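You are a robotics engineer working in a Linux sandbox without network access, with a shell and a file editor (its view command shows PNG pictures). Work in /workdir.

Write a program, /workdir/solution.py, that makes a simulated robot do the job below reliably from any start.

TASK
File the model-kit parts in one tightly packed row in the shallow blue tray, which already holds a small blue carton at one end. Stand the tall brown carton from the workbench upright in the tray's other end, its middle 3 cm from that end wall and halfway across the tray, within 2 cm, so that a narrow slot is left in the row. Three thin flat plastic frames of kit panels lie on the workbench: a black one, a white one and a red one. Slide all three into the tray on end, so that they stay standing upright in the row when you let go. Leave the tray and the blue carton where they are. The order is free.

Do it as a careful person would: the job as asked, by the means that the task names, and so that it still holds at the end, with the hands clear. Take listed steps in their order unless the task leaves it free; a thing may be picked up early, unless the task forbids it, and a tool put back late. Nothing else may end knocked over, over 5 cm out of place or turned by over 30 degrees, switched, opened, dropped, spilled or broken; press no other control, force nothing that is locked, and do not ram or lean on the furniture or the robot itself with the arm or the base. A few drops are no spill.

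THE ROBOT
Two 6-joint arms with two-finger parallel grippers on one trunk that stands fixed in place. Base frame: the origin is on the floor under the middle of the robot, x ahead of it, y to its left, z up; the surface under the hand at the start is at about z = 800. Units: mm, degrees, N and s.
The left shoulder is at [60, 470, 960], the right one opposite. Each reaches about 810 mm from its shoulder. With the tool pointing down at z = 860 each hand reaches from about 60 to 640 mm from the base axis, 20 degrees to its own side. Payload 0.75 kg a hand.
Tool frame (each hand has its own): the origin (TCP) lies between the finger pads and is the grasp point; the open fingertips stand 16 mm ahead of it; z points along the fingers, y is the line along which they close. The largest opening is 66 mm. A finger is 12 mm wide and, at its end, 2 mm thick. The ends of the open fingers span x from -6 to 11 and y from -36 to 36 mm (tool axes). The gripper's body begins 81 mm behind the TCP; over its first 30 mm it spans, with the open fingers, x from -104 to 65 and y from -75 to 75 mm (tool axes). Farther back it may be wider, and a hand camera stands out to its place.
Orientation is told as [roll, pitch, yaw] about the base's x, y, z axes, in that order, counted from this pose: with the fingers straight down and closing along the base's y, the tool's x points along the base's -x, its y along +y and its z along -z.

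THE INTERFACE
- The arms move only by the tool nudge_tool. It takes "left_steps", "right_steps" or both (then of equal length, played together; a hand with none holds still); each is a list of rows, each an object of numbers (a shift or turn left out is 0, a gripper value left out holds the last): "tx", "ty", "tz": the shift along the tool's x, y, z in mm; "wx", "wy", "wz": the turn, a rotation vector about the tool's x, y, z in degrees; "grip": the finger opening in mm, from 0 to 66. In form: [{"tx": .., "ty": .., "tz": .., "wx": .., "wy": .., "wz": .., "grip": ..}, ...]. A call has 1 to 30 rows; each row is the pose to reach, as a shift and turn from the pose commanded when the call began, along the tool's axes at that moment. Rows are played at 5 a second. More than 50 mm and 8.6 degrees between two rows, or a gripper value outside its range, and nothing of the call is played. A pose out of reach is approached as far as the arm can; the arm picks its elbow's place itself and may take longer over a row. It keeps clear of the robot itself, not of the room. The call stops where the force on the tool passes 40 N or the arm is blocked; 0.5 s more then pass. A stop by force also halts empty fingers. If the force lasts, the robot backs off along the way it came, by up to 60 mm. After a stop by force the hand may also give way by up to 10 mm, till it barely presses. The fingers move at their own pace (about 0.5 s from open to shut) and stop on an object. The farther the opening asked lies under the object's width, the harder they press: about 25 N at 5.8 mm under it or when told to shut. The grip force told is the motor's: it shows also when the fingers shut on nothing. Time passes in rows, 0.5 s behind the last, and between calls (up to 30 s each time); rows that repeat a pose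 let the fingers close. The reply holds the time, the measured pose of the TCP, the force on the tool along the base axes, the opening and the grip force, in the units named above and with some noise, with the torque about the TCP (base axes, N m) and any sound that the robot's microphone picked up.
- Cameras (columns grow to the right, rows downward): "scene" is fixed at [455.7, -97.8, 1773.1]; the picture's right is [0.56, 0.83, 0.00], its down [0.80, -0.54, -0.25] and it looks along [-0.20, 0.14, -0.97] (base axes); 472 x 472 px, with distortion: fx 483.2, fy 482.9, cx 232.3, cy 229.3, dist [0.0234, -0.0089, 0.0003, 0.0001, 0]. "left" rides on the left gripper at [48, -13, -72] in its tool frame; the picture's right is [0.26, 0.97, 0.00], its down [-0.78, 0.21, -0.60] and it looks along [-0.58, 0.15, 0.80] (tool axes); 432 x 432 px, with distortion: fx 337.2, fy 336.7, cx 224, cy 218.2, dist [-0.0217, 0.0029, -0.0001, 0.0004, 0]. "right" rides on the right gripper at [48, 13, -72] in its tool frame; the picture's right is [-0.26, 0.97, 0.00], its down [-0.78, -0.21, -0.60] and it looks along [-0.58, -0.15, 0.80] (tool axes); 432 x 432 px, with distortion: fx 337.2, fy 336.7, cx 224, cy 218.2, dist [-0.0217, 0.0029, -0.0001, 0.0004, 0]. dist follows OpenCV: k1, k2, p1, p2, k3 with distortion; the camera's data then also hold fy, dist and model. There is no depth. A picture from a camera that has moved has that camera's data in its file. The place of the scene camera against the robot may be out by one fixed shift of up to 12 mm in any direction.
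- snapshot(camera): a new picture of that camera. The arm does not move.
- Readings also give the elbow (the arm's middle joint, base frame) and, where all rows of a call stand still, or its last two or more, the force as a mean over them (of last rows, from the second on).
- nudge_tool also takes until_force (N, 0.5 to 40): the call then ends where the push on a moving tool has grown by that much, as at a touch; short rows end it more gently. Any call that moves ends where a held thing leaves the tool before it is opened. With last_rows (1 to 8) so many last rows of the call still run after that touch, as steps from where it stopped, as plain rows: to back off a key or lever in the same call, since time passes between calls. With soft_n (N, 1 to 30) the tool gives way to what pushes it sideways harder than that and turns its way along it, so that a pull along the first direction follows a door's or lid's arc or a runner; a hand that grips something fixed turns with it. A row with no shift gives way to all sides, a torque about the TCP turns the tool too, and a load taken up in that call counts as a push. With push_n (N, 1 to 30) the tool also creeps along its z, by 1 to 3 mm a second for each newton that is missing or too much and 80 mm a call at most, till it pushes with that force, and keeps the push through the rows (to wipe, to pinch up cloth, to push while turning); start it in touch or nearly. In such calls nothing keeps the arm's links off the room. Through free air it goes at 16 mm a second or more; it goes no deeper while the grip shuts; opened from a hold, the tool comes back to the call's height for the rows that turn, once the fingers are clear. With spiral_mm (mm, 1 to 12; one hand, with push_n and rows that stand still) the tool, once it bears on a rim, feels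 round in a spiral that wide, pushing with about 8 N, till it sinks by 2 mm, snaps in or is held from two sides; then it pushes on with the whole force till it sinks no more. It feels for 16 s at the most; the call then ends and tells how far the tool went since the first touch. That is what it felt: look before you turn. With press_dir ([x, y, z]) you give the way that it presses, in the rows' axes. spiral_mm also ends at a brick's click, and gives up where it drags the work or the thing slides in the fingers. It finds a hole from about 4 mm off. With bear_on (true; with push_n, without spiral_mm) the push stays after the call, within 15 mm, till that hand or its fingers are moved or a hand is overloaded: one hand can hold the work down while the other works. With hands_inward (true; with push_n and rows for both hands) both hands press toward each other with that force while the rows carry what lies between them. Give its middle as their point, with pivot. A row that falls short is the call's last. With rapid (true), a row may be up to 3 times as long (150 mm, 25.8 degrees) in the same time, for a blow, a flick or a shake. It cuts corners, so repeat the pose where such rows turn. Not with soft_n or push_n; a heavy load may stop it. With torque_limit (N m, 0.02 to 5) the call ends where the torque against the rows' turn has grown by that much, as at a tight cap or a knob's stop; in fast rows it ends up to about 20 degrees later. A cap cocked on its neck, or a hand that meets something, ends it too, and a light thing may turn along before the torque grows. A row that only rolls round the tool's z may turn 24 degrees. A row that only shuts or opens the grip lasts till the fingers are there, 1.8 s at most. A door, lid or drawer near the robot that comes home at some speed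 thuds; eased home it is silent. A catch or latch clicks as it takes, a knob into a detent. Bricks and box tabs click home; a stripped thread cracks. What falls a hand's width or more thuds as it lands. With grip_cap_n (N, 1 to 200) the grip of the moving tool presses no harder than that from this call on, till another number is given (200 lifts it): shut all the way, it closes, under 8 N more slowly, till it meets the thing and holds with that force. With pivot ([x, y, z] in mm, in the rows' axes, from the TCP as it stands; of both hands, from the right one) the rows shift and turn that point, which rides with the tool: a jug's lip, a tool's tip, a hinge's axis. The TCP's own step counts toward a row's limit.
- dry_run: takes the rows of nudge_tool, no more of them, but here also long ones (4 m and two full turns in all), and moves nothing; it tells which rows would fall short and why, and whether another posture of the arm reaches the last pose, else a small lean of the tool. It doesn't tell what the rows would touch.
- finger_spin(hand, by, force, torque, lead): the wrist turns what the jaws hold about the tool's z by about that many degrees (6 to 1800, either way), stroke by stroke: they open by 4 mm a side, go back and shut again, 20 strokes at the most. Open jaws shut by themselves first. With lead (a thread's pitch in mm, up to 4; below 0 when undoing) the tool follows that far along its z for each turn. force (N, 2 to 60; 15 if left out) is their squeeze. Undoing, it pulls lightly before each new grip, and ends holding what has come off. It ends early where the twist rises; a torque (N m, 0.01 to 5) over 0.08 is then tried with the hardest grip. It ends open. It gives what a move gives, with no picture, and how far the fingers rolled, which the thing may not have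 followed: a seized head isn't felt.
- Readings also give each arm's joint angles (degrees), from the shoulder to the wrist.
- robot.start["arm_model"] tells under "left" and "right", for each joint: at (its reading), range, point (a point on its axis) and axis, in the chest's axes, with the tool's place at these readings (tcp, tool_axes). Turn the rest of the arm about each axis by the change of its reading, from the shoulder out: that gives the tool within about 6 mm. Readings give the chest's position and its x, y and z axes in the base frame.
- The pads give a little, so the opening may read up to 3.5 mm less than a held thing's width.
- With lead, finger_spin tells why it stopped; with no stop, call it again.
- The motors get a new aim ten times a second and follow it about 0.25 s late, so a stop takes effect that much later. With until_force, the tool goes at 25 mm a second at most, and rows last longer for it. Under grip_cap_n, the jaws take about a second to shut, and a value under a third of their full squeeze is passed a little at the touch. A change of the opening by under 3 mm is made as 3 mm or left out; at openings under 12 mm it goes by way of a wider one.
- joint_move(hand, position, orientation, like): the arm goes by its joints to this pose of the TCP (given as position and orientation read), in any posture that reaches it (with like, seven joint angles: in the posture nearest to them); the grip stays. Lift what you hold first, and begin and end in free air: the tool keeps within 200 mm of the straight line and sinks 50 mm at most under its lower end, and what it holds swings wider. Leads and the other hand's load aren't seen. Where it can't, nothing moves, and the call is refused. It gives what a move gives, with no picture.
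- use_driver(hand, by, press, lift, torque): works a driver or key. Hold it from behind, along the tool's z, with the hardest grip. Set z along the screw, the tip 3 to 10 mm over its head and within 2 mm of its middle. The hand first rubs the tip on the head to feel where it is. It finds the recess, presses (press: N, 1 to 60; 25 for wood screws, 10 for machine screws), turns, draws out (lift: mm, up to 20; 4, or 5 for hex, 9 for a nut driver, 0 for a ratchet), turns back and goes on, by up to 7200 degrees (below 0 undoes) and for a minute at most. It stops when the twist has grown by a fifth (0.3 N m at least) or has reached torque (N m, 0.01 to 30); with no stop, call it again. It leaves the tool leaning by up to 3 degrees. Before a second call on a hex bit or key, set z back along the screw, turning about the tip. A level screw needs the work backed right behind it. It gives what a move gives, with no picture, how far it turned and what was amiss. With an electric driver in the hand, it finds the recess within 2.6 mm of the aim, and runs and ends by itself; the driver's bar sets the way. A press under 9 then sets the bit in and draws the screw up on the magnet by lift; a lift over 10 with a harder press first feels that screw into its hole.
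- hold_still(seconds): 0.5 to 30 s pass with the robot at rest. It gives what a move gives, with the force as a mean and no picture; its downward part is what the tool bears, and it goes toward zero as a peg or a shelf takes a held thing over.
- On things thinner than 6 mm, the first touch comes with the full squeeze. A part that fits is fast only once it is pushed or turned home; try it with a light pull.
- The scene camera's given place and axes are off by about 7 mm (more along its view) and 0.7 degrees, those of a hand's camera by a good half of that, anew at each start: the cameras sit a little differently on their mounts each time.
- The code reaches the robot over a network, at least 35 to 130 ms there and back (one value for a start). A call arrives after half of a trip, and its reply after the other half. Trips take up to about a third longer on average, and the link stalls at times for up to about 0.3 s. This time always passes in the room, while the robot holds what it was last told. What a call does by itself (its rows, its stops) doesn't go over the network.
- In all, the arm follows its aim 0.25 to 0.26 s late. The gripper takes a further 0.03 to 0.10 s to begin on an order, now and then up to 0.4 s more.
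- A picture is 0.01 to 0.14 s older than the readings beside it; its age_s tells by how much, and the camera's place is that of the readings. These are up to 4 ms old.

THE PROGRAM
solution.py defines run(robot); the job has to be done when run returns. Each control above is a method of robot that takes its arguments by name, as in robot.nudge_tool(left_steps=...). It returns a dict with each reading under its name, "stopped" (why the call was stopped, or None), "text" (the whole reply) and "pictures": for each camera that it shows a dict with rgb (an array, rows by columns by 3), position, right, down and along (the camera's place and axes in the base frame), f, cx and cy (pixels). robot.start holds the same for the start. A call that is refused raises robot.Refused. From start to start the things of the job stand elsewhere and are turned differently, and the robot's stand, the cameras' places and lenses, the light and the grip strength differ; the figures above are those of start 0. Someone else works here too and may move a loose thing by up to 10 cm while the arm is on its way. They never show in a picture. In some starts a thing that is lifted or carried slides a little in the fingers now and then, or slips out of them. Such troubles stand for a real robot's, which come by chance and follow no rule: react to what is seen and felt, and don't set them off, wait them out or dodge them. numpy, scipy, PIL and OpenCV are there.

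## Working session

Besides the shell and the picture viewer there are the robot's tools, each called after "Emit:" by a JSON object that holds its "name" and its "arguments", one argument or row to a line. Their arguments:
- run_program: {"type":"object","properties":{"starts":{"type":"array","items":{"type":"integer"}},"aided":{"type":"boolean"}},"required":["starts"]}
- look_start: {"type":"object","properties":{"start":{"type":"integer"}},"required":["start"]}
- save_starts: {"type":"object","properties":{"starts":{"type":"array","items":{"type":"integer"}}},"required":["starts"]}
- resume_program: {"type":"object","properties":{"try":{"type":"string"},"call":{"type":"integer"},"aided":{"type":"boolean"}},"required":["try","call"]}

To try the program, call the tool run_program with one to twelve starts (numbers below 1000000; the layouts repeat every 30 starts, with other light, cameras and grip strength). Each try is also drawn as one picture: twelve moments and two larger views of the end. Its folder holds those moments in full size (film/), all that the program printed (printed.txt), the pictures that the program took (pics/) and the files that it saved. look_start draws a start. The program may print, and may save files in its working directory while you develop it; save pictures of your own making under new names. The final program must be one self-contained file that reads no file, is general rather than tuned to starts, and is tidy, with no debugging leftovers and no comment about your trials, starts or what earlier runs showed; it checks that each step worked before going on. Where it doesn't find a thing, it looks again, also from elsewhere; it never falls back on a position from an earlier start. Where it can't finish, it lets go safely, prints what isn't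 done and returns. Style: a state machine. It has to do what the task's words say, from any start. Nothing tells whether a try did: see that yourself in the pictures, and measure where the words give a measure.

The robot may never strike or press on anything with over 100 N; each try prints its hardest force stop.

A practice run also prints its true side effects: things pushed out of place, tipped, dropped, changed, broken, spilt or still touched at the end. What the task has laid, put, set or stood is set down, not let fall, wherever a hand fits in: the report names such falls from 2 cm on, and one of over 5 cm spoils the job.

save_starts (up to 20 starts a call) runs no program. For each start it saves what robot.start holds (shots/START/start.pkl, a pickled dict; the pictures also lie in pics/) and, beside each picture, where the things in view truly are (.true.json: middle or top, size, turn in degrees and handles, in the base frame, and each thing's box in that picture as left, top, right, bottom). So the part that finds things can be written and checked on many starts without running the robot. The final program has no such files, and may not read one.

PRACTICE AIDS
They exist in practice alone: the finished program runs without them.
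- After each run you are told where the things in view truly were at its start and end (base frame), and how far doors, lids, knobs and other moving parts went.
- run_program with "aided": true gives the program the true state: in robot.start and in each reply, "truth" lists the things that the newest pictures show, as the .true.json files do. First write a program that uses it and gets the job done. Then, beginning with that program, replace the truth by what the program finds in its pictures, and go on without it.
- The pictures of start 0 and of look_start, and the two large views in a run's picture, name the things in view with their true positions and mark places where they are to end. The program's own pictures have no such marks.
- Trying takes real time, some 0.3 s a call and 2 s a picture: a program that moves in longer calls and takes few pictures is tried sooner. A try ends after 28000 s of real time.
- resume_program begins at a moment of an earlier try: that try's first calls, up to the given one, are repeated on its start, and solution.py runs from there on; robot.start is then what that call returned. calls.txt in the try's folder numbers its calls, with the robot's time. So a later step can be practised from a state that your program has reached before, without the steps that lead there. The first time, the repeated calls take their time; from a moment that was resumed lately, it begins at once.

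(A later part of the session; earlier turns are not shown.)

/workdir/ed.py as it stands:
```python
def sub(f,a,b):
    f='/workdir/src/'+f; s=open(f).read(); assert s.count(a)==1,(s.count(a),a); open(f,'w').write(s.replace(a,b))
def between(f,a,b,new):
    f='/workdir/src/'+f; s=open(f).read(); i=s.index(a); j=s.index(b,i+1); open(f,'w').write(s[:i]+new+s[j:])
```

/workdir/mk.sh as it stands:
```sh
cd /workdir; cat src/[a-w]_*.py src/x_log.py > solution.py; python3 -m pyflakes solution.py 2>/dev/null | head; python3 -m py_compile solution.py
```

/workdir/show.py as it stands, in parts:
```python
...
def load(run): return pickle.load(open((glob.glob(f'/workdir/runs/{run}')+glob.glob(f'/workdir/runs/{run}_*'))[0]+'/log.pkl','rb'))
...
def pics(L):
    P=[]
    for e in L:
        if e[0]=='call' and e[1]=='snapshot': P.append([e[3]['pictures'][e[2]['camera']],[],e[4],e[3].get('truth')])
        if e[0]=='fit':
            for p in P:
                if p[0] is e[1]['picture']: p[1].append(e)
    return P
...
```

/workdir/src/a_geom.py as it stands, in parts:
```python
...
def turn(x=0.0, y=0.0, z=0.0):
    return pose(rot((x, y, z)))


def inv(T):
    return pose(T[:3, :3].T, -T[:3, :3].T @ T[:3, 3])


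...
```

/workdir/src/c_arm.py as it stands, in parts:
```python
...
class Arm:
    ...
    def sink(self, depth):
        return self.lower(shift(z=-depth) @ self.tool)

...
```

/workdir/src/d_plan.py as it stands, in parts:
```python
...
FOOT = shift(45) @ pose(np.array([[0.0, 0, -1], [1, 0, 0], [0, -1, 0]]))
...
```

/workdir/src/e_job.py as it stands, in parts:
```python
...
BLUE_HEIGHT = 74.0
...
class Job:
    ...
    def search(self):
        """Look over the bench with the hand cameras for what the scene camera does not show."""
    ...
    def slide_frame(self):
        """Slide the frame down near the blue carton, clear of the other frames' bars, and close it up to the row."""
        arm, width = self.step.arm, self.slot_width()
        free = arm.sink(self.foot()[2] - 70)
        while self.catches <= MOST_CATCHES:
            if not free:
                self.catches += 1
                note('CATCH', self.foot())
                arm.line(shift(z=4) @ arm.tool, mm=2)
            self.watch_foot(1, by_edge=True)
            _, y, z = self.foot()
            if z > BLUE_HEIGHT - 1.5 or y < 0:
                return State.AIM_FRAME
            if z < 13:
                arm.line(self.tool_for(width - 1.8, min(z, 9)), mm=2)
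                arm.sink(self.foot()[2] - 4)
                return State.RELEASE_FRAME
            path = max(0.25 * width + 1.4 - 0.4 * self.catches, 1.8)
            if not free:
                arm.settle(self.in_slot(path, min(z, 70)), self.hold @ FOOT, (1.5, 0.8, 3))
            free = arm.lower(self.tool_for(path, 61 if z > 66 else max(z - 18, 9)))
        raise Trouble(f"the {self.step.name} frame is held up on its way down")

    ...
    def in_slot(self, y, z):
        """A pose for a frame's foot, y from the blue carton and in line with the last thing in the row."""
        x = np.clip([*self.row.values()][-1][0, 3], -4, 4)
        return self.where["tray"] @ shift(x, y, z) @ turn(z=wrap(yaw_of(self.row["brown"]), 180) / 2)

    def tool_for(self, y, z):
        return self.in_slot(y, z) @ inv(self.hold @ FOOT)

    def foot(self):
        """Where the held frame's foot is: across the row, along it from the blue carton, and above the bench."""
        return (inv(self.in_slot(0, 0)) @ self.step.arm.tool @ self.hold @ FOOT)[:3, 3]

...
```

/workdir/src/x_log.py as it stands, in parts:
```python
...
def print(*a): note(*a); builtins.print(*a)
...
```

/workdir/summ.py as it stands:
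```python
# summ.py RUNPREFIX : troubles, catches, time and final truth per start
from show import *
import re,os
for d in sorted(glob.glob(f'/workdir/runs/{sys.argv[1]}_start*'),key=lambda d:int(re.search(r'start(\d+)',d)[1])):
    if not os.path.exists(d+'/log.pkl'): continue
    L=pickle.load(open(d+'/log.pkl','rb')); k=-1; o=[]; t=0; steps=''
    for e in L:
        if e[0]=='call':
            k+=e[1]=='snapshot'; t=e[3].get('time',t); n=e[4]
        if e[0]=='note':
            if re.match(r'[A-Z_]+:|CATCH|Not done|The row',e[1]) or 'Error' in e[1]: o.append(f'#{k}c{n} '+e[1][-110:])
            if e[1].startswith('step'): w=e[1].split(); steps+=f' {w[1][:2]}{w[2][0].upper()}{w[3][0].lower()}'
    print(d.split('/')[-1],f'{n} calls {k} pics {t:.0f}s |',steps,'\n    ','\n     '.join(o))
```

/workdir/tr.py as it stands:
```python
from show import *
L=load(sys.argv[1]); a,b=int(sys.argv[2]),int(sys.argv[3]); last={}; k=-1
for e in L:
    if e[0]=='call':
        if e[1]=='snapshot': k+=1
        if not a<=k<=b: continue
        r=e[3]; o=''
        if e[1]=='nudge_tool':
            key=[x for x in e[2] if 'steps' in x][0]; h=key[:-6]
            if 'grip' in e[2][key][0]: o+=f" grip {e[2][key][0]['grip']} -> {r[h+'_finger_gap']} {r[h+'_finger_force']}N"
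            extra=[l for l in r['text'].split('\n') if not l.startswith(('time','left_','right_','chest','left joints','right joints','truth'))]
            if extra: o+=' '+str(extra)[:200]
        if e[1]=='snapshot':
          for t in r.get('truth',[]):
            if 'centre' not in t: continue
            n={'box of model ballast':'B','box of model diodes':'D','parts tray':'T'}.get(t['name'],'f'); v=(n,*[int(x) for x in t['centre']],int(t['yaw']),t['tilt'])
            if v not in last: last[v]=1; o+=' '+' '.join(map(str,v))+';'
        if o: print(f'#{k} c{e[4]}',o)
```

Emit:
{"name": "run_program", "arguments": {
  "starts": [8,10,11,12,13,14,15,16],
  "aided": true
}}

```text
start 8: the program ran to its end; ended at 551 s after 414 calls; force stops 0; side effects: none; picture: runs/016_start8/film.png
truly, at the start (base frame, mm): box of model ballast middle [420.0, 159.0, 845.0], turned 0.0 degrees; sprue of kit panels middle [407.0, -262.0, 801.0], turned 144.0 degrees; helping-hands stand middle [650.0, 36.0, 851.0], turned -91.0 degrees; sprue of kit panels middle [256.0, 149.0, 801.0], turned 42.0 degrees; sprue of kit panels middle [355.0, 237.0, 801.0], turned -21.0 degrees; box of model diodes middle [400.0, -80.0, 839.0], turned -90.0 degrees; parts tray middle [400.0, -50.0, 812.0], turned -90.0 degrees; small craft mat middle [554.0, -122.0, 803.0], turned -90.0 degrees; magnifier middle [569.0, 35.0, 856.0], turned to -0.2 degrees (shut -5.0, open 95.0); clip wing nut middle [647.0, -13.0, 895.0], turned to 0.0 degrees (shut -180.0, open 90.0); magnifier wing nut middle [625.0, 31.0, 886.0], turned to 0.0 degrees (shut -180.0, open 90.0); yellow strip lead middle [665.0, -151.0, 881.0]; clip arm middle [664.0, -24.0, 921.0], turned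 to -0.0 degrees (shut -60.0, open 60.0); wired light strip middle [676.0, -32.0, 947.0], turned -97.0 degrees; blue strip lead middle [654.0, -88.0, 846.0]; crocodile clip middle [674.0, -26.0, 927.0], turned to -0.1 degrees (shut 0.0, open 26.0)
truly, at the end (base frame, mm): box of model ballast middle [403.0, -13.0, 849.0], turned 0.0 degrees; sprue of kit panels middle [405.0, -40.0, 849.0], turned 0.0 degrees; helping-hands stand middle [650.0, 36.0, 851.0], turned -91.0 degrees; sprue of kit panels middle [400.0, -43.0, 849.0], turned 0.0 degrees; sprue of kit panels middle [401.0, -49.0, 849.0], turned -179.0 degrees; model wall panel middle [410.0, -750.0, 801.0], turned -90.0 degrees; model entrance steps middle [530.0, 460.0, 806.0], turned -86.0 degrees; sponge middle [290.0, -830.0, 816.0]; wire spool middle [609.0, -729.0, 815.0], turned 60.0 degrees
truly, parts that move: magnifier turns from -5 (shut) to 95 (open) degrees: -0.2 at the start, -0.2 to -0.2 on the way, -0.2 at the end; clip wing nut turns from -180 (shut) to 90 (open) degrees: 0 at the start, 0 to 0 on the way, 0 at the end; magnifier wing nut turns from -180 (shut) to 90 (open) degrees: 0 at the start, 0 to 0 on the way, 0 at the end; clip arm turns from -60 (shut) to 60 (open) degrees: -0 at the start, -0 to -0 on the way, -0 at the end; crocodile clip turns from 0 (shut) to 26 (open) degrees: -0.1 at the start, -0.1 to -0.1 on the way, -0.1 at the end; spare-clamp wing nut turns from -180 (shut) to 90 (open) degrees: -0 at the start, -0 to -0 on the way, -0 at the end; spare clamp pin turns from -50 (shut) to 50 (open) degrees: -0 at the start, -0 to -0 on the way, -0 at the end; stand cross bar turns from -60 (shut) to 60 (open) degrees: -0 at the start, -0 to -0 on the way, -0 at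 the end
STAND_CARTON: stopped in row 7 (left hand): the held thing left the tool
The row is complete.

start 10: the program ran to its end; ended at 520 s after 372 calls; force stops 0; side effects: none; picture: runs/016_start10/film.png
truly, at the start (base frame, mm): box of model ballast middle [311.0, 230.0, 845.0], turned 0.0 degrees; parts tray top [400.0, -50.0, 804.0], turned -90.0 degrees; sprue of kit panels middle [289.0, -190.0, 801.0], turned 41.0 degrees; helping-hands stand middle [650.0, 36.0, 851.0], turned -92.0 degrees; sprue of kit panels middle [263.0, 94.0, 801.0], turned 121.0 degrees; sprue of kit panels middle [300.0, 327.0, 801.0], turned -105.0 degrees; box of model diodes middle [400.0, -80.0, 839.0], turned -90.0 degrees; parts tray middle [400.0, -50.0, 812.0], turned -90.0 degrees; small craft mat middle [554.0, -122.0, 803.0], turned -90.0 degrees; notched model roof middle [570.0, 300.0, 810.0], turned -84.0 degrees; magnifier middle [569.0, 34.0, 856.0], turned to -0.2 degrees (shut -5.0, open 95.0); model entrance steps middle [530.0, 460.0, 806.0], turned -86.0 degrees; magnifier wing nut middle [625.0, 30.0, 886.0], turned to 0.0 degrees (shut -180.0, open 90.0); clip wing nut middle [647.0, -13.0, 895.0], turned to 0.0 degrees (shut -180.0, open 90.0); clip arm middle [664.0, -24.0, 921.0], turned to -0.0 degrees (shut -60.0, open 60.0); green circuit board middle [625.0, 402.0, 801.0], turned -98.0 degrees
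truly, at the end (base frame, mm): box of model ballast middle [403.0, -13.0, 849.0], turned 0.0 degrees; sprue of kit panels middle [402.0, -40.0, 849.0], turned 180.0 degrees; helping-hands stand middle [650.0, 36.0, 851.0], turned -92.0 degrees; sprue of kit panels middle [401.0, -43.0, 849.0], turned 0.0 degrees; sprue of kit panels middle [401.0, -48.0, 849.0], turned 179.0 degrees; model wall panel middle [410.0, -750.0, 801.0], turned -90.0 degrees; model entrance steps middle [530.0, 460.0, 806.0], turned -86.0 degrees; sponge middle [290.0, -830.0, 816.0]; wire spool middle [608.0, -729.0, 815.0], turned 60.0 degrees
truly, parts that move: magnifier turns from -5 (shut) to 95 (open) degrees: -0.2 at the start, -0.2 to -0.2 on the way, -0.2 at the end; magnifier wing nut turns from -180 (shut) to 90 (open) degrees: 0 at the start, 0 to 0 on the way, 0 at the end; clip wing nut turns from -180 (shut) to 90 (open) degrees: 0 at the start, 0 to 0 on the way, 0 at the end; clip arm turns from -60 (shut) to 60 (open) degrees: -0 at the start, -0 to -0 on the way, -0 at the end; spare-clamp wing nut turns from -180 (shut) to 90 (open) degrees: -0 at the start, -0 to -0 on the way, -0 at the end; stand cross bar turns from -60 (shut) to 60 (open) degrees: -0 at the start, -0 to -0 on the way, -0 at the end; bar wing nut turns from -180 (shut) to 90 (open) degrees: -0 at the start, -0 to -0 on the way, -0 at the end; crocodile clip turns from 0 (shut) to 26 (open) degrees: -0.1 at the start, -0.1 to -0.1 on the way, -0.1 at the end
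The row is complete.

start 11: the program ran to its end; ended at 474 s after 359 calls; force stops 0; side effects: none; picture: runs/016_start11/film.png
truly, at the start (base frame, mm): box of model ballast middle [372.0, 110.0, 845.0], turned 0.0 degrees; parts tray top [400.0, -100.0, 804.0], turned -90.0 degrees; sprue of kit panels middle [317.0, -279.0, 801.0], turned 89.0 degrees; helping-hands stand middle [650.0, -14.0, 851.0], turned -92.0 degrees; sprue of kit panels middle [325.0, 21.0, 801.0], turned 88.0 degrees; sprue of kit panels middle [308.0, 219.0, 801.0], turned 6.0 degrees; box of model diodes middle [400.0, -130.0, 839.0], turned -90.0 degrees; parts tray middle [400.0, -100.0, 812.0], turned -90.0 degrees; magnifier middle [569.0, -16.0, 856.0], turned to -0.2 degrees (shut -5.0, open 95.0); small craft mat middle [554.0, -172.0, 803.0], turned -90.0 degrees; spare clamp pin middle [629.0, 69.0, 851.0], turned to -0.0 degrees (shut -50.0, open 50.0); magnifier wing nut middle [625.0, -20.0, 886.0], turned to 0.0 degrees (shut -180.0, open 90.0); spare-clamp wing nut middle [639.0, 69.0, 863.0], turned to -0.0 degrees (shut -180.0, open 90.0); notched model roof middle [570.0, 250.0, 810.0], turned -84.0 degrees; stand cross bar middle [650.0, -3.0, 876.0], turned to -0.0 degrees (shut -60.0, open 60.0); clip wing nut middle [647.0, -63.0, 895.0], turned to 0.0 degrees (shut -180.0, open 90.0)
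truly, at the end (base frame, mm): box of model ballast middle [403.0, -62.0, 849.0], turned 0.0 degrees; sprue of kit panels middle [404.0, -91.0, 849.0], turned 1.0 degrees; helping-hands stand middle [650.0, -14.0, 851.0], turned -92.0 degrees; sprue of kit panels middle [413.0, -88.0, 849.0], turned 0.0 degrees; sprue of kit panels middle [402.0, -95.0, 849.0], turned -179.0 degrees; model wall panel middle [410.0, -800.0, 801.0], turned -90.0 degrees; model entrance steps middle [530.0, 410.0, 806.0], turned -86.0 degrees; sponge middle [290.0, -880.0, 816.0]
truly, parts that move: magnifier turns from -5 (shut) to 95 (open) degrees: -0.2 at the start, -0.2 to -0.2 on the way, -0.2 at the end; spare clamp pin turns from -50 (shut) to 50 (open) degrees: -0 at the start, -0 to -0 on the way, -0 at the end; magnifier wing nut turns from -180 (shut) to 90 (open) degrees: 0 at the start, 0 to 0 on the way, 0 at the end; spare-clamp wing nut turns from -180 (shut) to 90 (open) degrees: -0 at the start, -0 to -0 on the way, -0 at the end; stand cross bar turns from -60 (shut) to 60 (open) degrees: -0 at the start, -0 to -0 on the way, -0 at the end; clip wing nut turns from -180 (shut) to 90 (open) degrees: 0 at the start, 0 to 0 on the way, 0 at the end; clip arm turns from -60 (shut) to 60 (open) degrees: -0 at the start, -0 to -0 on the way, -0 at the end; crocodile clip turns from 0 (shut) to 26 (open) degrees: -0.1 at the start, -0.1 to -0.1 on the way, -0.1 at the end
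APPROACH: the left camera does not show the brown one where it was
The row is complete.

start 12: the program ran to its end; ended at 454 s after 345 calls; force stops 0; side effects: none; picture: runs/016_start12/film.png
truly, at the start (base frame, mm): box of model ballast middle [410.0, 184.0, 845.0], turned 0.0 degrees; parts tray top [450.0, -50.0, 804.0], turned -90.0 degrees; sprue of kit panels middle [452.0, -194.0, 801.0], turned -110.0 degrees; helping-hands stand middle [700.0, 36.0, 851.0], turned -91.0 degrees; sprue of kit panels middle [300.0, 85.0, 801.0], turned 37.0 degrees; sprue of kit panels middle [445.0, 305.0, 801.0], turned -121.0 degrees; box of model diodes middle [450.0, -80.0, 839.0], turned -90.0 degrees; parts tray middle [450.0, -50.0, 812.0], turned -90.0 degrees; notched model roof middle [620.0, 300.0, 810.0], turned -84.0 degrees; magnifier middle [619.0, 35.0, 856.0], turned to -0.2 degrees (shut -5.0, open 95.0); small craft mat middle [604.0, -122.0, 803.0], turned -90.0 degrees; spare clamp pin middle [679.0, 119.0, 851.0], turned to -0.0 degrees (shut -50.0, open 50.0); model entrance steps middle [580.0, 460.0, 806.0], turned -86.0 degrees; spare-clamp wing nut middle [689.0, 119.0, 863.0], turned to -0.0 degrees (shut -180.0, open 90.0); magnifier wing nut middle [675.0, 31.0, 886.0], turned to 0.0 degrees (shut -180.0, open 90.0)
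truly, at the end (base frame, mm): box of model ballast middle [454.0, -14.0, 849.0], turned -1.0 degrees; sprue of kit panels middle [456.0, -43.0, 849.0], turned -1.0 degrees; helping-hands stand middle [700.0, 36.0, 851.0], turned -91.0 degrees; sprue of kit panels middle [454.0, -40.0, 849.0], turned 179.0 degrees; sprue of kit panels middle [455.0, -48.0, 849.0], turned 180.0 degrees; model wall panel middle [460.0, -750.0, 801.0], turned -90.0 degrees; sponge middle [340.0, -830.0, 816.0]; model entrance steps middle [580.0, 460.0, 806.0], turned -86.0 degrees
truly, parts that move: magnifier turns from -5 (shut) to 95 (open) degrees: -0.2 at the start, -0.2 to -0.2 on the way, -0.2 at the end; spare clamp pin turns from -50 (shut) to 50 (open) degrees: -0 at the start, -0 to -0 on the way, -0 at the end; spare-clamp wing nut turns from -180 (shut) to 90 (open) degrees: -0 at the start, -0 to -0 on the way, -0 at the end; magnifier wing nut turns from -180 (shut) to 90 (open) degrees: 0 at the start, 0 to 0 on the way, 0 at the end; stand cross bar turns from -60 (shut) to 60 (open) degrees: -0 at the start, -0 to -0 on the way, -0 at the end; bar wing nut turns from -180 (shut) to 90 (open) degrees: -0 at the start, -0 to -0 on the way, -0 at the end; clip wing nut turns from -180 (shut) to 90 (open) degrees: 0 at the start, 0 to 0 on the way, 0 at the end; clip arm turns from -60 (shut) to 60 (open) degrees: -0 at the start, -0 to -0 on the way, -0 at the end
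The row is complete.

start 13: the program ran to its end; ended at 544 s after 382 calls; force stops 0; side effects: none; picture: runs/016_start13/film.png
truly, at the start (base frame, mm): box of model ballast middle [386.0, 160.0, 845.0], turned 0.0 degrees; parts tray top [400.0, -100.0, 804.0], turned -90.0 degrees; sprue of kit panels middle [267.0, -382.0, 801.0], turned 67.0 degrees; helping-hands stand middle [650.0, -14.0, 851.0], turned -91.0 degrees; sprue of kit panels middle [323.0, 20.0, 801.0], turned -106.0 degrees; sprue of kit panels middle [263.0, 156.0, 801.0], turned -104.0 degrees; box of model diodes middle [400.0, -130.0, 839.0], turned -90.0 degrees; parts tray middle [400.0, -100.0, 812.0], turned -90.0 degrees; small craft mat middle [554.0, -172.0, 803.0], turned -90.0 degrees; yellow strip lead middle [665.0, -201.0, 881.0]; pliers handle middle [644.0, -264.0, 828.0], turned to 34.0 degrees (shut 0.0, open 50.0); magnifier middle [569.0, -15.0, 856.0], turned to -0.2 degrees (shut -5.0, open 95.0); long-nose pliers middle [682.0, -271.0, 828.0], turned 63.0 degrees; blue strip lead middle [654.0, -138.0, 846.0]; spare clamp pin middle [629.0, 69.0, 851.0], turned to -0.0 degrees (shut -50.0, open 50.0); spare-clamp wing nut middle [639.0, 69.0, 863.0], turned to -0.0 degrees (shut -180.0, open 90.0)
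truly, at the end (base frame, mm): box of model ballast middle [403.0, -62.0, 849.0], turned 0.0 degrees; sprue of kit panels middle [403.0, -96.0, 849.0], turned 0.0 degrees; helping-hands stand middle [650.0, -14.0, 851.0], turned -91.0 degrees; sprue of kit panels middle [408.0, -88.0, 849.0], turned 180.0 degrees; sprue of kit panels middle [402.0, -93.0, 849.0], turned 0.0 degrees; model wall panel middle [410.0, -800.0, 801.0], turned -90.0 degrees; sponge middle [290.0, -880.0, 816.0]
truly, parts that move: pliers handle turns from 0 (shut) to 50 (open) degrees: 34 at the start, 34 to 34 on the way, 34 at the end; magnifier turns from -5 (shut) to 95 (open) degrees: -0.2 at the start, -0.2 to -0.2 on the way, -0.2 at the end; spare clamp pin turns from -50 (shut) to 50 (open) degrees: -0 at the start, -0 to -0 on the way, -0 at the end; spare-clamp wing nut turns from -180 (shut) to 90 (open) degrees: -0 at the start, -0 to -0 on the way, -0 at the end; clip arm turns from -60 (shut) to 60 (open) degrees: -0 at the start, -0 to -0 on the way, -0 at the end; stand cross bar turns from -60 (shut) to 60 (open) degrees: -0 at the start, -0 to -0 on the way, -0 at the end; bar wing nut turns from -180 (shut) to 90 (open) degrees: -0 at the start, -0 to -0 on the way, -0 at the end; clip wing nut turns from -180 (shut) to 90 (open) degrees: 0 at the start, 0 to 0 on the way, 0 at the end
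The row is complete.

start 14: the program ran to its end; ended at 490 s after 374 calls; force stops 0; side effects: none; picture: runs/016_start14/film.png
truly, at the start (base frame, mm): box of model ballast middle [461.0, 127.0, 845.0], turned 0.0 degrees; parts tray top [450.0, 0.0, 804.0], turned -90.0 degrees; sprue of kit panels middle [380.0, -293.0, 801.0], turned -163.0 degrees; helping-hands stand middle [700.0, 86.0, 851.0], turned -91.0 degrees; sprue of kit panels middle [416.0, 232.0, 801.0], turned 144.0 degrees; sprue of kit panels middle [373.0, 328.0, 801.0], turned -93.0 degrees; box of model diodes middle [450.0, -30.0, 839.0], turned -90.0 degrees; parts tray middle [450.0, 0.0, 812.0], turned -90.0 degrees; small craft mat middle [604.0, -72.0, 803.0], turned -90.0 degrees; magnifier middle [619.0, 85.0, 856.0], turned to -0.2 degrees (shut -5.0, open 95.0); magnifier wing nut middle [675.0, 81.0, 886.0], turned to 0.0 degrees (shut -180.0, open 90.0); clip wing nut middle [697.0, 37.0, 895.0], turned to 0.0 degrees (shut -180.0, open 90.0); clip arm middle [714.0, 26.0, 921.0], turned to -0.0 degrees (shut -60.0, open 60.0); blue strip lead middle [704.0, -38.0, 846.0]; yellow strip lead middle [715.0, -101.0, 881.0]; wired light strip middle [726.0, 18.0, 947.0], turned -97.0 degrees
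truly, at the end (base frame, mm): box of model ballast middle [454.0, 37.0, 849.0], turned 0.0 degrees; sprue of kit panels middle [456.0, 11.0, 849.0], turned 0.0 degrees; helping-hands stand middle [700.0, 86.0, 851.0], turned -91.0 degrees; sprue of kit panels middle [456.0, 7.0, 849.0], turned 0.0 degrees; sprue of kit panels middle [457.0, 3.0, 849.0], turned 180.0 degrees; model wall panel middle [460.0, -700.0, 801.0], turned -90.0 degrees; sponge middle [340.0, -780.0, 816.0]; model entrance steps middle [580.0, 510.0, 806.0], turned -86.0 degrees; wire spool middle [580.0, 767.0, 815.0], turned 10.0 degrees; model platform panel middle [460.0, -860.0, 801.0], turned -90.0 degrees; cotton rag middle [403.0, 878.0, 801.0], its own corners [[296.0, 975.0, 801.0], [304.0, 777.0, 801.0], [503.0, 785.0, 801.0], [495.0, 982.0, 801.0]], 100% lying open
truly, parts that move: magnifier turns from -5 (shut) to 95 (open) degrees: -0.2 at the start, -0.2 to -0.2 on the way, -0.2 at the end; magnifier wing nut turns from -180 (shut) to 90 (open) degrees: 0 at the start, 0 to 0 on the way, 0 at the end; clip wing nut turns from -180 (shut) to 90 (open) degrees: 0 at the start, 0 to 0 on the way, 0 at the end; clip arm turns from -60 (shut) to 60 (open) degrees: -0 at the start, -0 to -0 on the way, -0 at the end; spare clamp pin turns from -50 (shut) to 50 (open) degrees: -0 at the start, -0 to -0 on the way, -0 at the end; spare-clamp wing nut turns from -180 (shut) to 90 (open) degrees: -0 at the start, -0 to -0 on the way, -0 at the end; stand cross bar turns from -60 (shut) to 60 (open) degrees: -0 at the start, -0 to -0 on the way, -0 at the end; bar wing nut turns from -180 (shut) to 90 (open) degrees: -0 at the start, -0 to -0 on the way, -0 at the end
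The row is complete.

start 15: the program ran to its end; ended at 515 s after 385 calls; force stops 0; side effects: none; picture: runs/016_start15/film.png
truly, at the start (base frame, mm): box of model ballast middle [359.0, 200.0, 845.0], turned 0.0 degrees; parts tray top [400.0, 0.0, 804.0], turned -90.0 degrees; sprue of kit panels middle [299.0, -260.0, 801.0], turned -9.0 degrees; helping-hands stand middle [650.0, 86.0, 851.0], turned -91.0 degrees; sprue of kit panels middle [277.0, 96.0, 801.0], turned -81.0 degrees; sprue of kit panels middle [279.0, 298.0, 801.0], turned -8.0 degrees; box of model diodes middle [400.0, -30.0, 839.0], turned -90.0 degrees; parts tray middle [400.0, 0.0, 812.0], turned -90.0 degrees; magnifier middle [569.0, 85.0, 856.0], turned to -0.2 degrees (shut -5.0, open 95.0); spare clamp pin middle [629.0, 169.0, 851.0], turned to -0.0 degrees (shut -50.0, open 50.0); spare-clamp wing nut middle [639.0, 169.0, 863.0], turned to -0.0 degrees (shut -180.0, open 90.0); notched model roof middle [570.0, 350.0, 810.0], turned -84.0 degrees; small craft mat middle [554.0, -72.0, 803.0], turned -90.0 degrees; stand cross bar middle [650.0, 97.0, 876.0], turned to -0.0 degrees (shut -60.0, open 60.0); bar wing nut middle [663.0, 104.0, 879.0], turned to -0.0 degrees (shut -180.0, open 90.0); clip wing nut middle [647.0, 37.0, 895.0], turned to 0.0 degrees (shut -180.0, open 90.0)
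truly, at the end (base frame, mm): box of model ballast middle [404.0, 37.0, 849.0], turned -1.0 degrees; sprue of kit panels middle [399.0, 7.0, 849.0], turned 179.0 degrees; helping-hands stand middle [650.0, 86.0, 851.0], turned -91.0 degrees; sprue of kit panels middle [401.0, 11.0, 849.0], turned 179.0 degrees; sprue of kit panels middle [400.0, 2.0, 849.0], turned 178.0 degrees; model wall panel middle [410.0, -700.0, 801.0], turned -90.0 degrees; sponge middle [290.0, -780.0, 816.0]; wire spool middle [609.0, -679.0, 815.0], turned 60.0 degrees; model platform panel middle [410.0, -860.0, 801.0], turned -90.0 degrees; art brush middle [500.0, -820.0, 805.0], turned -92.0 degrees; notched model roof middle [570.0, 350.0, 810.0], turned -84.0 degrees; art brush middle [530.0, -820.0, 805.0], turned -87.0 degrees
truly, parts that move: magnifier turns from -5 (shut) to 95 (open) degrees: -0.2 at the start, -0.2 to -0.2 on the way, -0.2 at the end; spare clamp pin turns from -50 (shut) to 50 (open) degrees: -0 at the start, -0 to -0 on the way, -0 at the end; spare-clamp wing nut turns from -180 (shut) to 90 (open) degrees: -0 at the start, -0 to -0 on the way, -0 at the end; stand cross bar turns from -60 (shut) to 60 (open) degrees: -0 at the start, -0 to -0 on the way, -0 at the end; bar wing nut turns from -180 (shut) to 90 (open) degrees: -0 at the start, -0 to -0 on the way, -0 at the end; clip wing nut turns from -180 (shut) to 90 (open) degrees: 0 at the start, 0 to 0 on the way, 0 at the end; clip arm turns from -60 (shut) to 60 (open) degrees: -0 at the start, -0 to -0 on the way, -0 at the end; crocodile clip turns from 0 (shut) to 26 (open) degrees: -0.1 at the start, -0.1 to -0.1 on the way, -0.1 at the end
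GRASP: stopped in row 5 (right hand): the held thing left the tool
GRASP: stopped in row 5 (right hand): the held thing left the tool
The row is complete.

start 16: the program ran to its end; ended at 524 s after 377 calls; force stops 0; side effects: none; picture: runs/016_start16/film.png
truly, at the start (base frame, mm): box of model ballast middle [414.0, 134.0, 845.0], turned 0.0 degrees; parts tray top [450.0, -50.0, 804.0], turned -90.0 degrees; sprue of kit panels middle [335.0, -78.0, 801.0], turned 115.0 degrees; helping-hands stand middle [700.0, 36.0, 851.0], turned -92.0 degrees; sprue of kit panels middle [310.0, 213.0, 801.0], turned -77.0 degrees; sprue of kit panels middle [383.0, 316.0, 801.0], turned -127.0 degrees; box of model diodes middle [450.0, -80.0, 839.0], turned -90.0 degrees; parts tray middle [450.0, -50.0, 812.0], turned -90.0 degrees; magnifier middle [619.0, 34.0, 856.0], turned to -0.2 degrees (shut -5.0, open 95.0); small craft mat middle [604.0, -122.0, 803.0], turned -90.0 degrees; magnifier wing nut middle [675.0, 30.0, 886.0], turned to 0.0 degrees (shut -180.0, open 90.0); clip wing nut middle [697.0, -13.0, 895.0], turned to 0.0 degrees (shut -180.0, open 90.0); clip arm middle [714.0, -24.0, 921.0], turned to -0.0 degrees (shut -60.0, open 60.0); wired light strip middle [726.0, -32.0, 947.0], turned -97.0 degrees; stand cross bar middle [700.0, 47.0, 876.0], turned to -0.0 degrees (shut -60.0, open 60.0); blue strip lead middle [704.0, -89.0, 846.0]
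truly, at the end (base frame, mm): box of model ballast middle [453.0, -11.0, 849.0], turned 0.0 degrees; sprue of kit panels middle [458.0, -37.0, 849.0], turned 0.0 degrees; helping-hands stand middle [700.0, 36.0, 851.0], turned -92.0 degrees; sprue of kit panels middle [454.0, -41.0, 849.0], turned 180.0 degrees; sprue of kit panels middle [454.0, -46.0, 849.0], turned -180.0 degrees; model wall panel middle [460.0, -750.0, 801.0], turned -90.0 degrees; sponge middle [340.0, -830.0, 816.0]; model entrance steps middle [580.0, 460.0, 806.0], turned -86.0 degrees
truly, parts that move: magnifier turns from -5 (shut) to 95 (open) degrees: -0.2 at the start, -0.2 to -0.2 on the way, -0.2 at the end; magnifier wing nut turns from -180 (shut) to 90 (open) degrees: 0 at the start, 0 to 0 on the way, 0 at the end; clip wing nut turns from -180 (shut) to 90 (open) degrees: 0 at the start, 0 to 0 on the way, 0 at the end; clip arm turns from -60 (shut) to 60 (open) degrees: -0 at the start, -0 to -0 on the way, -0 at the end; stand cross bar turns from -60 (shut) to 60 (open) degrees: -0 at the start, -0 to -0 on the way, -0 at the end; pliers handle turns from 0 (shut) to 50 (open) degrees: 34 at the start, 34 to 34 on the way, 34 at the end; spare clamp pin turns from -50 (shut) to 50 (open) degrees: -0 at the start, -0 to -0 on the way, -0 at the end; spare-clamp wing nut turns from -180 (shut) to 90 (open) degrees: -0 at the start, -0 to -0 on the way, -0 at the end
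The row is complete.
```

```bash
cd /workdir && mkdir -p keep && cp -r src keep/src016 && python summ.py 016 | grep -v 'row is complete'; cat > t_tilt.py <<'E'
# last known truth (tilt) of things in each run
from show import *
import re
for d in sorted(glob.glob(f'/workdir/runs/{sys.argv[1]}_start*'),key=lambda d:int(re.search(r'start(\d+)',d)[1])):
    L=pickle.load(open(d+'/log.pkl','rb')); P=pics(L); t=P[-1][3]
    if not t: continue
    T=[x for x in t if 'parts tray' in x['name'] and 'centre' in x]; c=np.array(T[0]['centre']) if T else 0
    print(d.split('/')[-1],c,' '.join('%s%s/%s'%({'box of model ballast':'B','box of model diodes':'D'}.get(x['name'],'f'),(np.array(x['centre'])-c).astype(int).tolist(),x['tilt']) for x in t if 'centre' in x and 'tray' not in x['name']).replace(', ',','))
E
python t_tilt.py 016
```

```text
016_start8 414 calls 79 pics 551s |  brLs brLs blRo whLl whRo reLl reRo 
     #7c40 STAND_CARTON: stopped in row 7 (left hand): the held thing left the tool
016_start10 372 calls 72 pics 520s |  brLs blRo whLl whRo reLl reRo 
016_start11 359 calls 69 pics 474s |  brLs brLs whRo blRo reLl reRo 
     #5c26 APPROACH: the left camera does not show the brown one where it was
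     #62c314 CATCH [ 2.5  5.9 64.5]
016_start12 345 calls 66 pics 454s |  brLs whRo blRo reLl reRo 
016_start13 382 calls 74 pics 544s |  brLs whRo reLl reRo blRl blRo 
     #66c328 CATCH [ 0.   6.1 64.8]
     #67c336 CATCH [ 1.1  4.9 63.8]
016_start14 374 calls 73 pics 490s |  brLs blRo whLl whRo reLl reRo 
     #66c328 CATCH [ 0.4  5.9 65.6]
016_start15 385 calls 75 pics 514s |  brLs whRo blRo reLl reRo reRo reRo 
     #54c275 GRASP: stopped in row 5 (right hand): the held thing left the tool
     #59c301 GRASP: stopped in row 5 (right hand): the held thing left the tool
016_start16 377 calls 72 pics 524s |  brLs blRo whLl whRo reLl reRo 
016_start8 0 B[403,-13,849]/0 f[405,-40,849]/90 f[400,-43,849]/90 f[401,-49,849]/90
016_start10 0 B[403,-13,849]/0 f[402,-40,849]/90 f[401,-43,849]/90 f[401,-48,849]/88
016_start11 0 B[403,-62,849]/0 f[404,-91,849]/90 f[413,-88,849]/90 f[402,-95,849]/90
016_start12 0 B[454,-14,849]/0 f[456,-43,849]/90 f[454,-40,849]/90 f[455,-48,849]/88
016_start13 0 B[403,-62,849]/0 f[403,-96,849]/90 f[408,-88,849]/90 f[402,-93,849]/90
016_start14 0 B[454,37,849]/0 f[456,11,849]/90 f[456,7,849]/90 f[457,3,849]/90
016_start15 0 B[404,37,849]/0 f[399,7,849]/90 f[401,11,849]/90 f[400,2,849]/90
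016_start16 0 B[453,-11,849]/0 f[458,-37,849]/90 f[454,-41,849]/90 f[454,-46,849]/89
```

View /workdir/runs/016_start11/film.png

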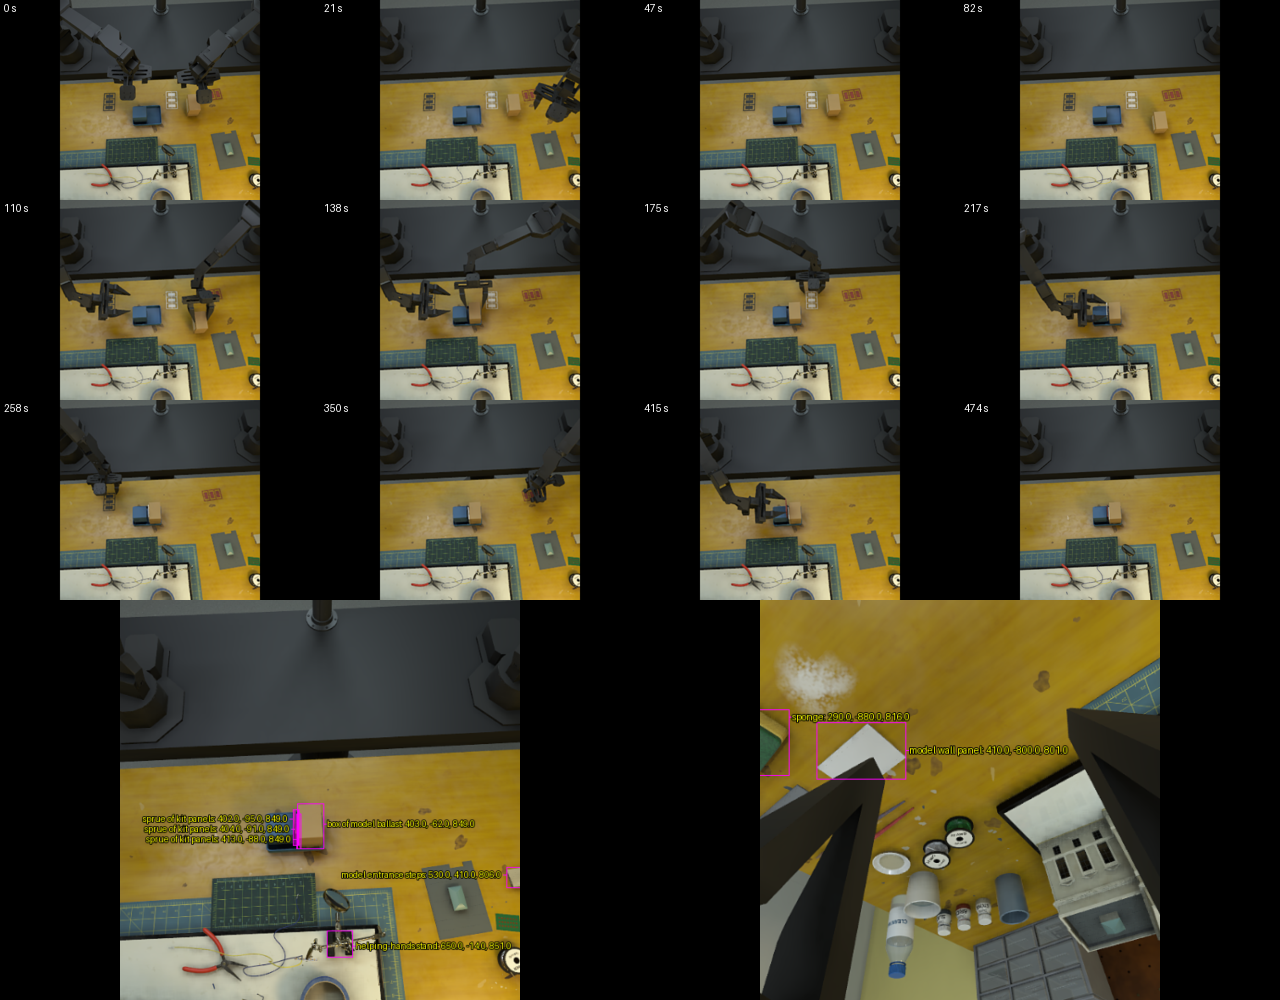

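```bash
cd /workdir && python tr.py 016_start11 25 70 | cut -c1-150; for r in 11:59:64 13:63:69 14:63:68; do python show.py 016_start${r%%:*} t${r#*:} | sed 's/<[a-z]* [^>]*>//; s/hold//' | cut -c1-220; done
```

```text
#25 c113  B 403 -63 849 0 0; f 317 -279 801 89 0; f 402 -93 922 0 90; f 308 219 801 6 0; D 401 -130 839 -90 0; T 401 -100 812 -90 0;
#26 c119  f 403 -93 913 0 89;
#27 c124  f 402 -95 905 0 90;
#28 c133  f 403 -96 886 0 90;
#29 c141  f 402 -95 869 0 90;
#30 c148  f 401 -95 853 0 89;
#30 c153  grip 59.0 -> 59.4 0.0N
#30 c155  grip 66.0 -> 65.9 0.1N
#31 c158  B 402 -63 849 0 0; f 403 -90 849 0 90;
#36 c176  grip 0.0 -> 54.5 10.2N
#37 c179  f 316 -281 823 90 0;
#38 c183  f 405 -116 964 -1 90;
#39 c186  f 403 -111 929 -1 90;
#40 c192  f 403 -93 923 0 90;
#41 c197  f 403 -93 914 0 90;
#42 c202  f 403 -95 906 0 90;
#43 c211  f 403 -97 887 0 89;
#44 c218  f 402 -97 869 0 89;
#45 c226  f 403 -97 852 0 89;
#45 c232  grip 59.0 -> 59.4 0.1N
#45 c234  grip 66.0 -> 65.9 0.1N
#46 c237  B 402 -62 849 0 0; f 403 -94 849 0 90; f 413 -90 849 2 90; D 401 -129 839 -90 0; T 401 -99 812 -90 0;
#51 c257  grip 0.0 -> 54.5 9.8N
#52 c260  f 307 220 825 6 0;
#52 c269  grip 66.0 -> 65.7 0.0N
#53 c273  f 303 159 801 -15 0;
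#57 c288  grip 0.0 -> 54.3 9.7N
#58 c291  f 303 158 825 -15 1;
#59 c296  f 405 -115 963 179 90;
#60 c299  f 402 -110 928 180 90;
#61 c305  f 403 -92 849 0 89; f 413 -89 849 0 89; f 405 -94 923 -180 90;
#62 c310  f 403 -91 849 0 90; f 413 -88 849 0 90; f 406 -94 914 -180 90;
#63 c317  f 403 -92 849 0 90; f 406 -94 911 -180 89;
#64 c323  f 405 -96 905 -180 90;
#65 c331  f 403 -97 884 180 90;
#66 c339  f 404 -96 866 -180 90;
#67 c346  f 402 -97 853 -179 89;
#67 c351  grip 59.0 -> 59.4 0.0N
#67 c353  grip 66.0 -> 65.9 0.0N
#68 c356  B 403 -62 849 0 0; f 404 -91 849 1 90; f 402 -95 849 -179 90;
#59 c296  |  [0.3 0.1 -0.8 0.1 0.2 0.3] <blue 0.90 0.96> | [0.2 -0.1 0.4] | foot [1.7 -16.9 117.7 -0.1 -0.3 -1. ]
#60 c299  |  [0.1 0.1 -0.8 0.1 0.4 0.3] <blue 0.86 0.97> | [0.3 -0.4 0.5] | foot [-1.3 -11.2 83.6 0.3 0.1 -0.3] | AIM_FRAME
#61 c305  |  [0. 0.1 -0.7 0.1 0.4 0.3] <blue 0.95 0.96> | [0.8 -0.4 1.2] | edge 0.14 -0.38 4.84 | foot [2. 4.3 78.9 -0.1 -0.2 -0.2] | SLIDE_FRAME
#62 c310  |  [-0. 0.1 -0.7 0.1 0.4 0.3] <blue 0.96 0.98> | [0.9 -0.4 1.2] | edge 0.09 -0.52 3.56 | foot [2.5 4.8 69.9 0. -0.2 -0.2] | CATCH [2.5 5.9 64.5]
#63 c317  |  [-0.9 1.3 -0.1 0.2 -0.4 2.2] <blue 0.94 0.97> | [0.6 -0.4 0.9] | edge -0.02 -0.52 2.63 | foot [4.2 4. 67. -0.3 -2.5 -0.1]
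#63 c310  |  [0.4 -0.1 -1. 0.1 -0. 0.2] <blue 0.89 0.96> | [2.1 0.7 -1. ] | foot [0.8 -16.5 116.4 -0.3 0.1 -0.3]
#64 c313  |  [0.2 -0.1 -1. 0.1 0.2 0.2] <blue 0.95 0.97> | [2.1 0.8 -0.3] | foot [3.3 -10.8 85.9 0.4 -0.2 -0.1] | AIM_FRAME
#65 c318  |  [0.5 -0.1 -1. -0.1 -0.1 0. ] <blue 0.96 0.98> | [2.5 0.6 0. ] | edge -0.18 -0.29 4.43 | foot [-0.5 4.1 79.4 0. 0.2 -0. ] | SLIDE_FRAME
#66 c324  |  [-0.2 -0.1 -1.2 -0. 0.8 0.1] <blue 0.94 0.98> | [2.4 0.6 0.3] | edge -0.19 -0.17 3.42 | foot [-0.5 4.9 69.7 0.8 0.2 -0.1] | CATCH [0. 6.1 64.8]
#67 c331  |  [-0.2 -0.1 -0.2 0. -1.1 0.3] <blue 0.81 0.98> | [2.5 0.4 0.6] | edge -0.16 -0.18 1.07 | foot [-1.4 2.5 66.6 -1.3 0.2 -0.4] | CATCH [1.1 4.9 63.8]
#68 c339  |  [-1.4 -0.1 0.2 -0.2 -2. 0.1] <blue 0.96 0.98> | [2.6 0.2 0.9] | edge -0.08 -0.53 1.29 | foot [-0.5 2.7 66.4 -0.3 0.3 -0. ]
#63 c310  |  [-0.2 -0.2 -0.9 0.2 -0. -0.2] <blue 0.90 0.97> | [0.9 1.8 2.1] | foot [1.7 -13.8 120.9 0.1 -0.3 -0.3]
#64 c313  |  [-0.3 -0.2 -0.9 0.3 0. -0.1] <blue 0.86 0.97> | [1.3 1.3 1.7] | foot [0.8 -11.7 84.6 0.2 -0.1 -0.4] | AIM_FRAME
#65 c318  |  [-0.6 -0.2 -1. 0.2 0.5 -0.2] <blue 0.96 0.98> | [1.5 1.7 2.2] | edge 0.08 -0.21 4.60 | foot [0.9 3.8 79.7 0.3 -0.2 -0.1] | SLIDE_FRAME
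#66 c324  |  [-0.4 -0.2 -0.9 0.3 0.3 -0.2] <blue 0.96 0.97> | [1.6 1.5 2.3] | edge -0.02 -0.39 2.80 | foot [0.6 4.1 70. 0.1 -0.3 0.2] | CATCH [0.4 5.9 65.6]
#67 c331  |  [-0.6 -0.2 -0.5 0.1 -0.4 -0.2] <blue 0.96 0.96> | [1.5 1.4 2.3] | edge -0.02 -0.31 3.30 | foot [1.2 4.6 69.3 -0.1 0.2 -0.2]
```

```bash
cd /workdir && python - <<'E'
from ed import *
sub('e_job.py','free = arm.sink(self.foot()[2] - 70)','free = arm.sink(self.foot()[2] - 71)')
sub('e_job.py','if z > BLUE_HEIGHT - 1.5 or y < 0:','if z > BLUE_HEIGHT - 1 or y < 0:\n                self.catches += free')
sub('e_job.py','61 if z > 66 else max(z - 18, 9)','66 if z > 69 else max(z - 20, 9)')
sub('e_job.py','self.tool_for(width - 1.8, min(z, 9))','self.tool_for(width - 1.8, 9, lean=1.5)')
sub('e_job.py','''    def tool_for(self, y, z):
        return self.in_slot(y, z) @ inv(self.hold @ FOOT)''','''    def tool_for(self, y, z, lean=0.0):
        return self.in_slot(y, z) @ turn(x=lean) @ inv(self.hold @ FOOT)''')
E
sh mk.sh
```

```text
(no output)
```

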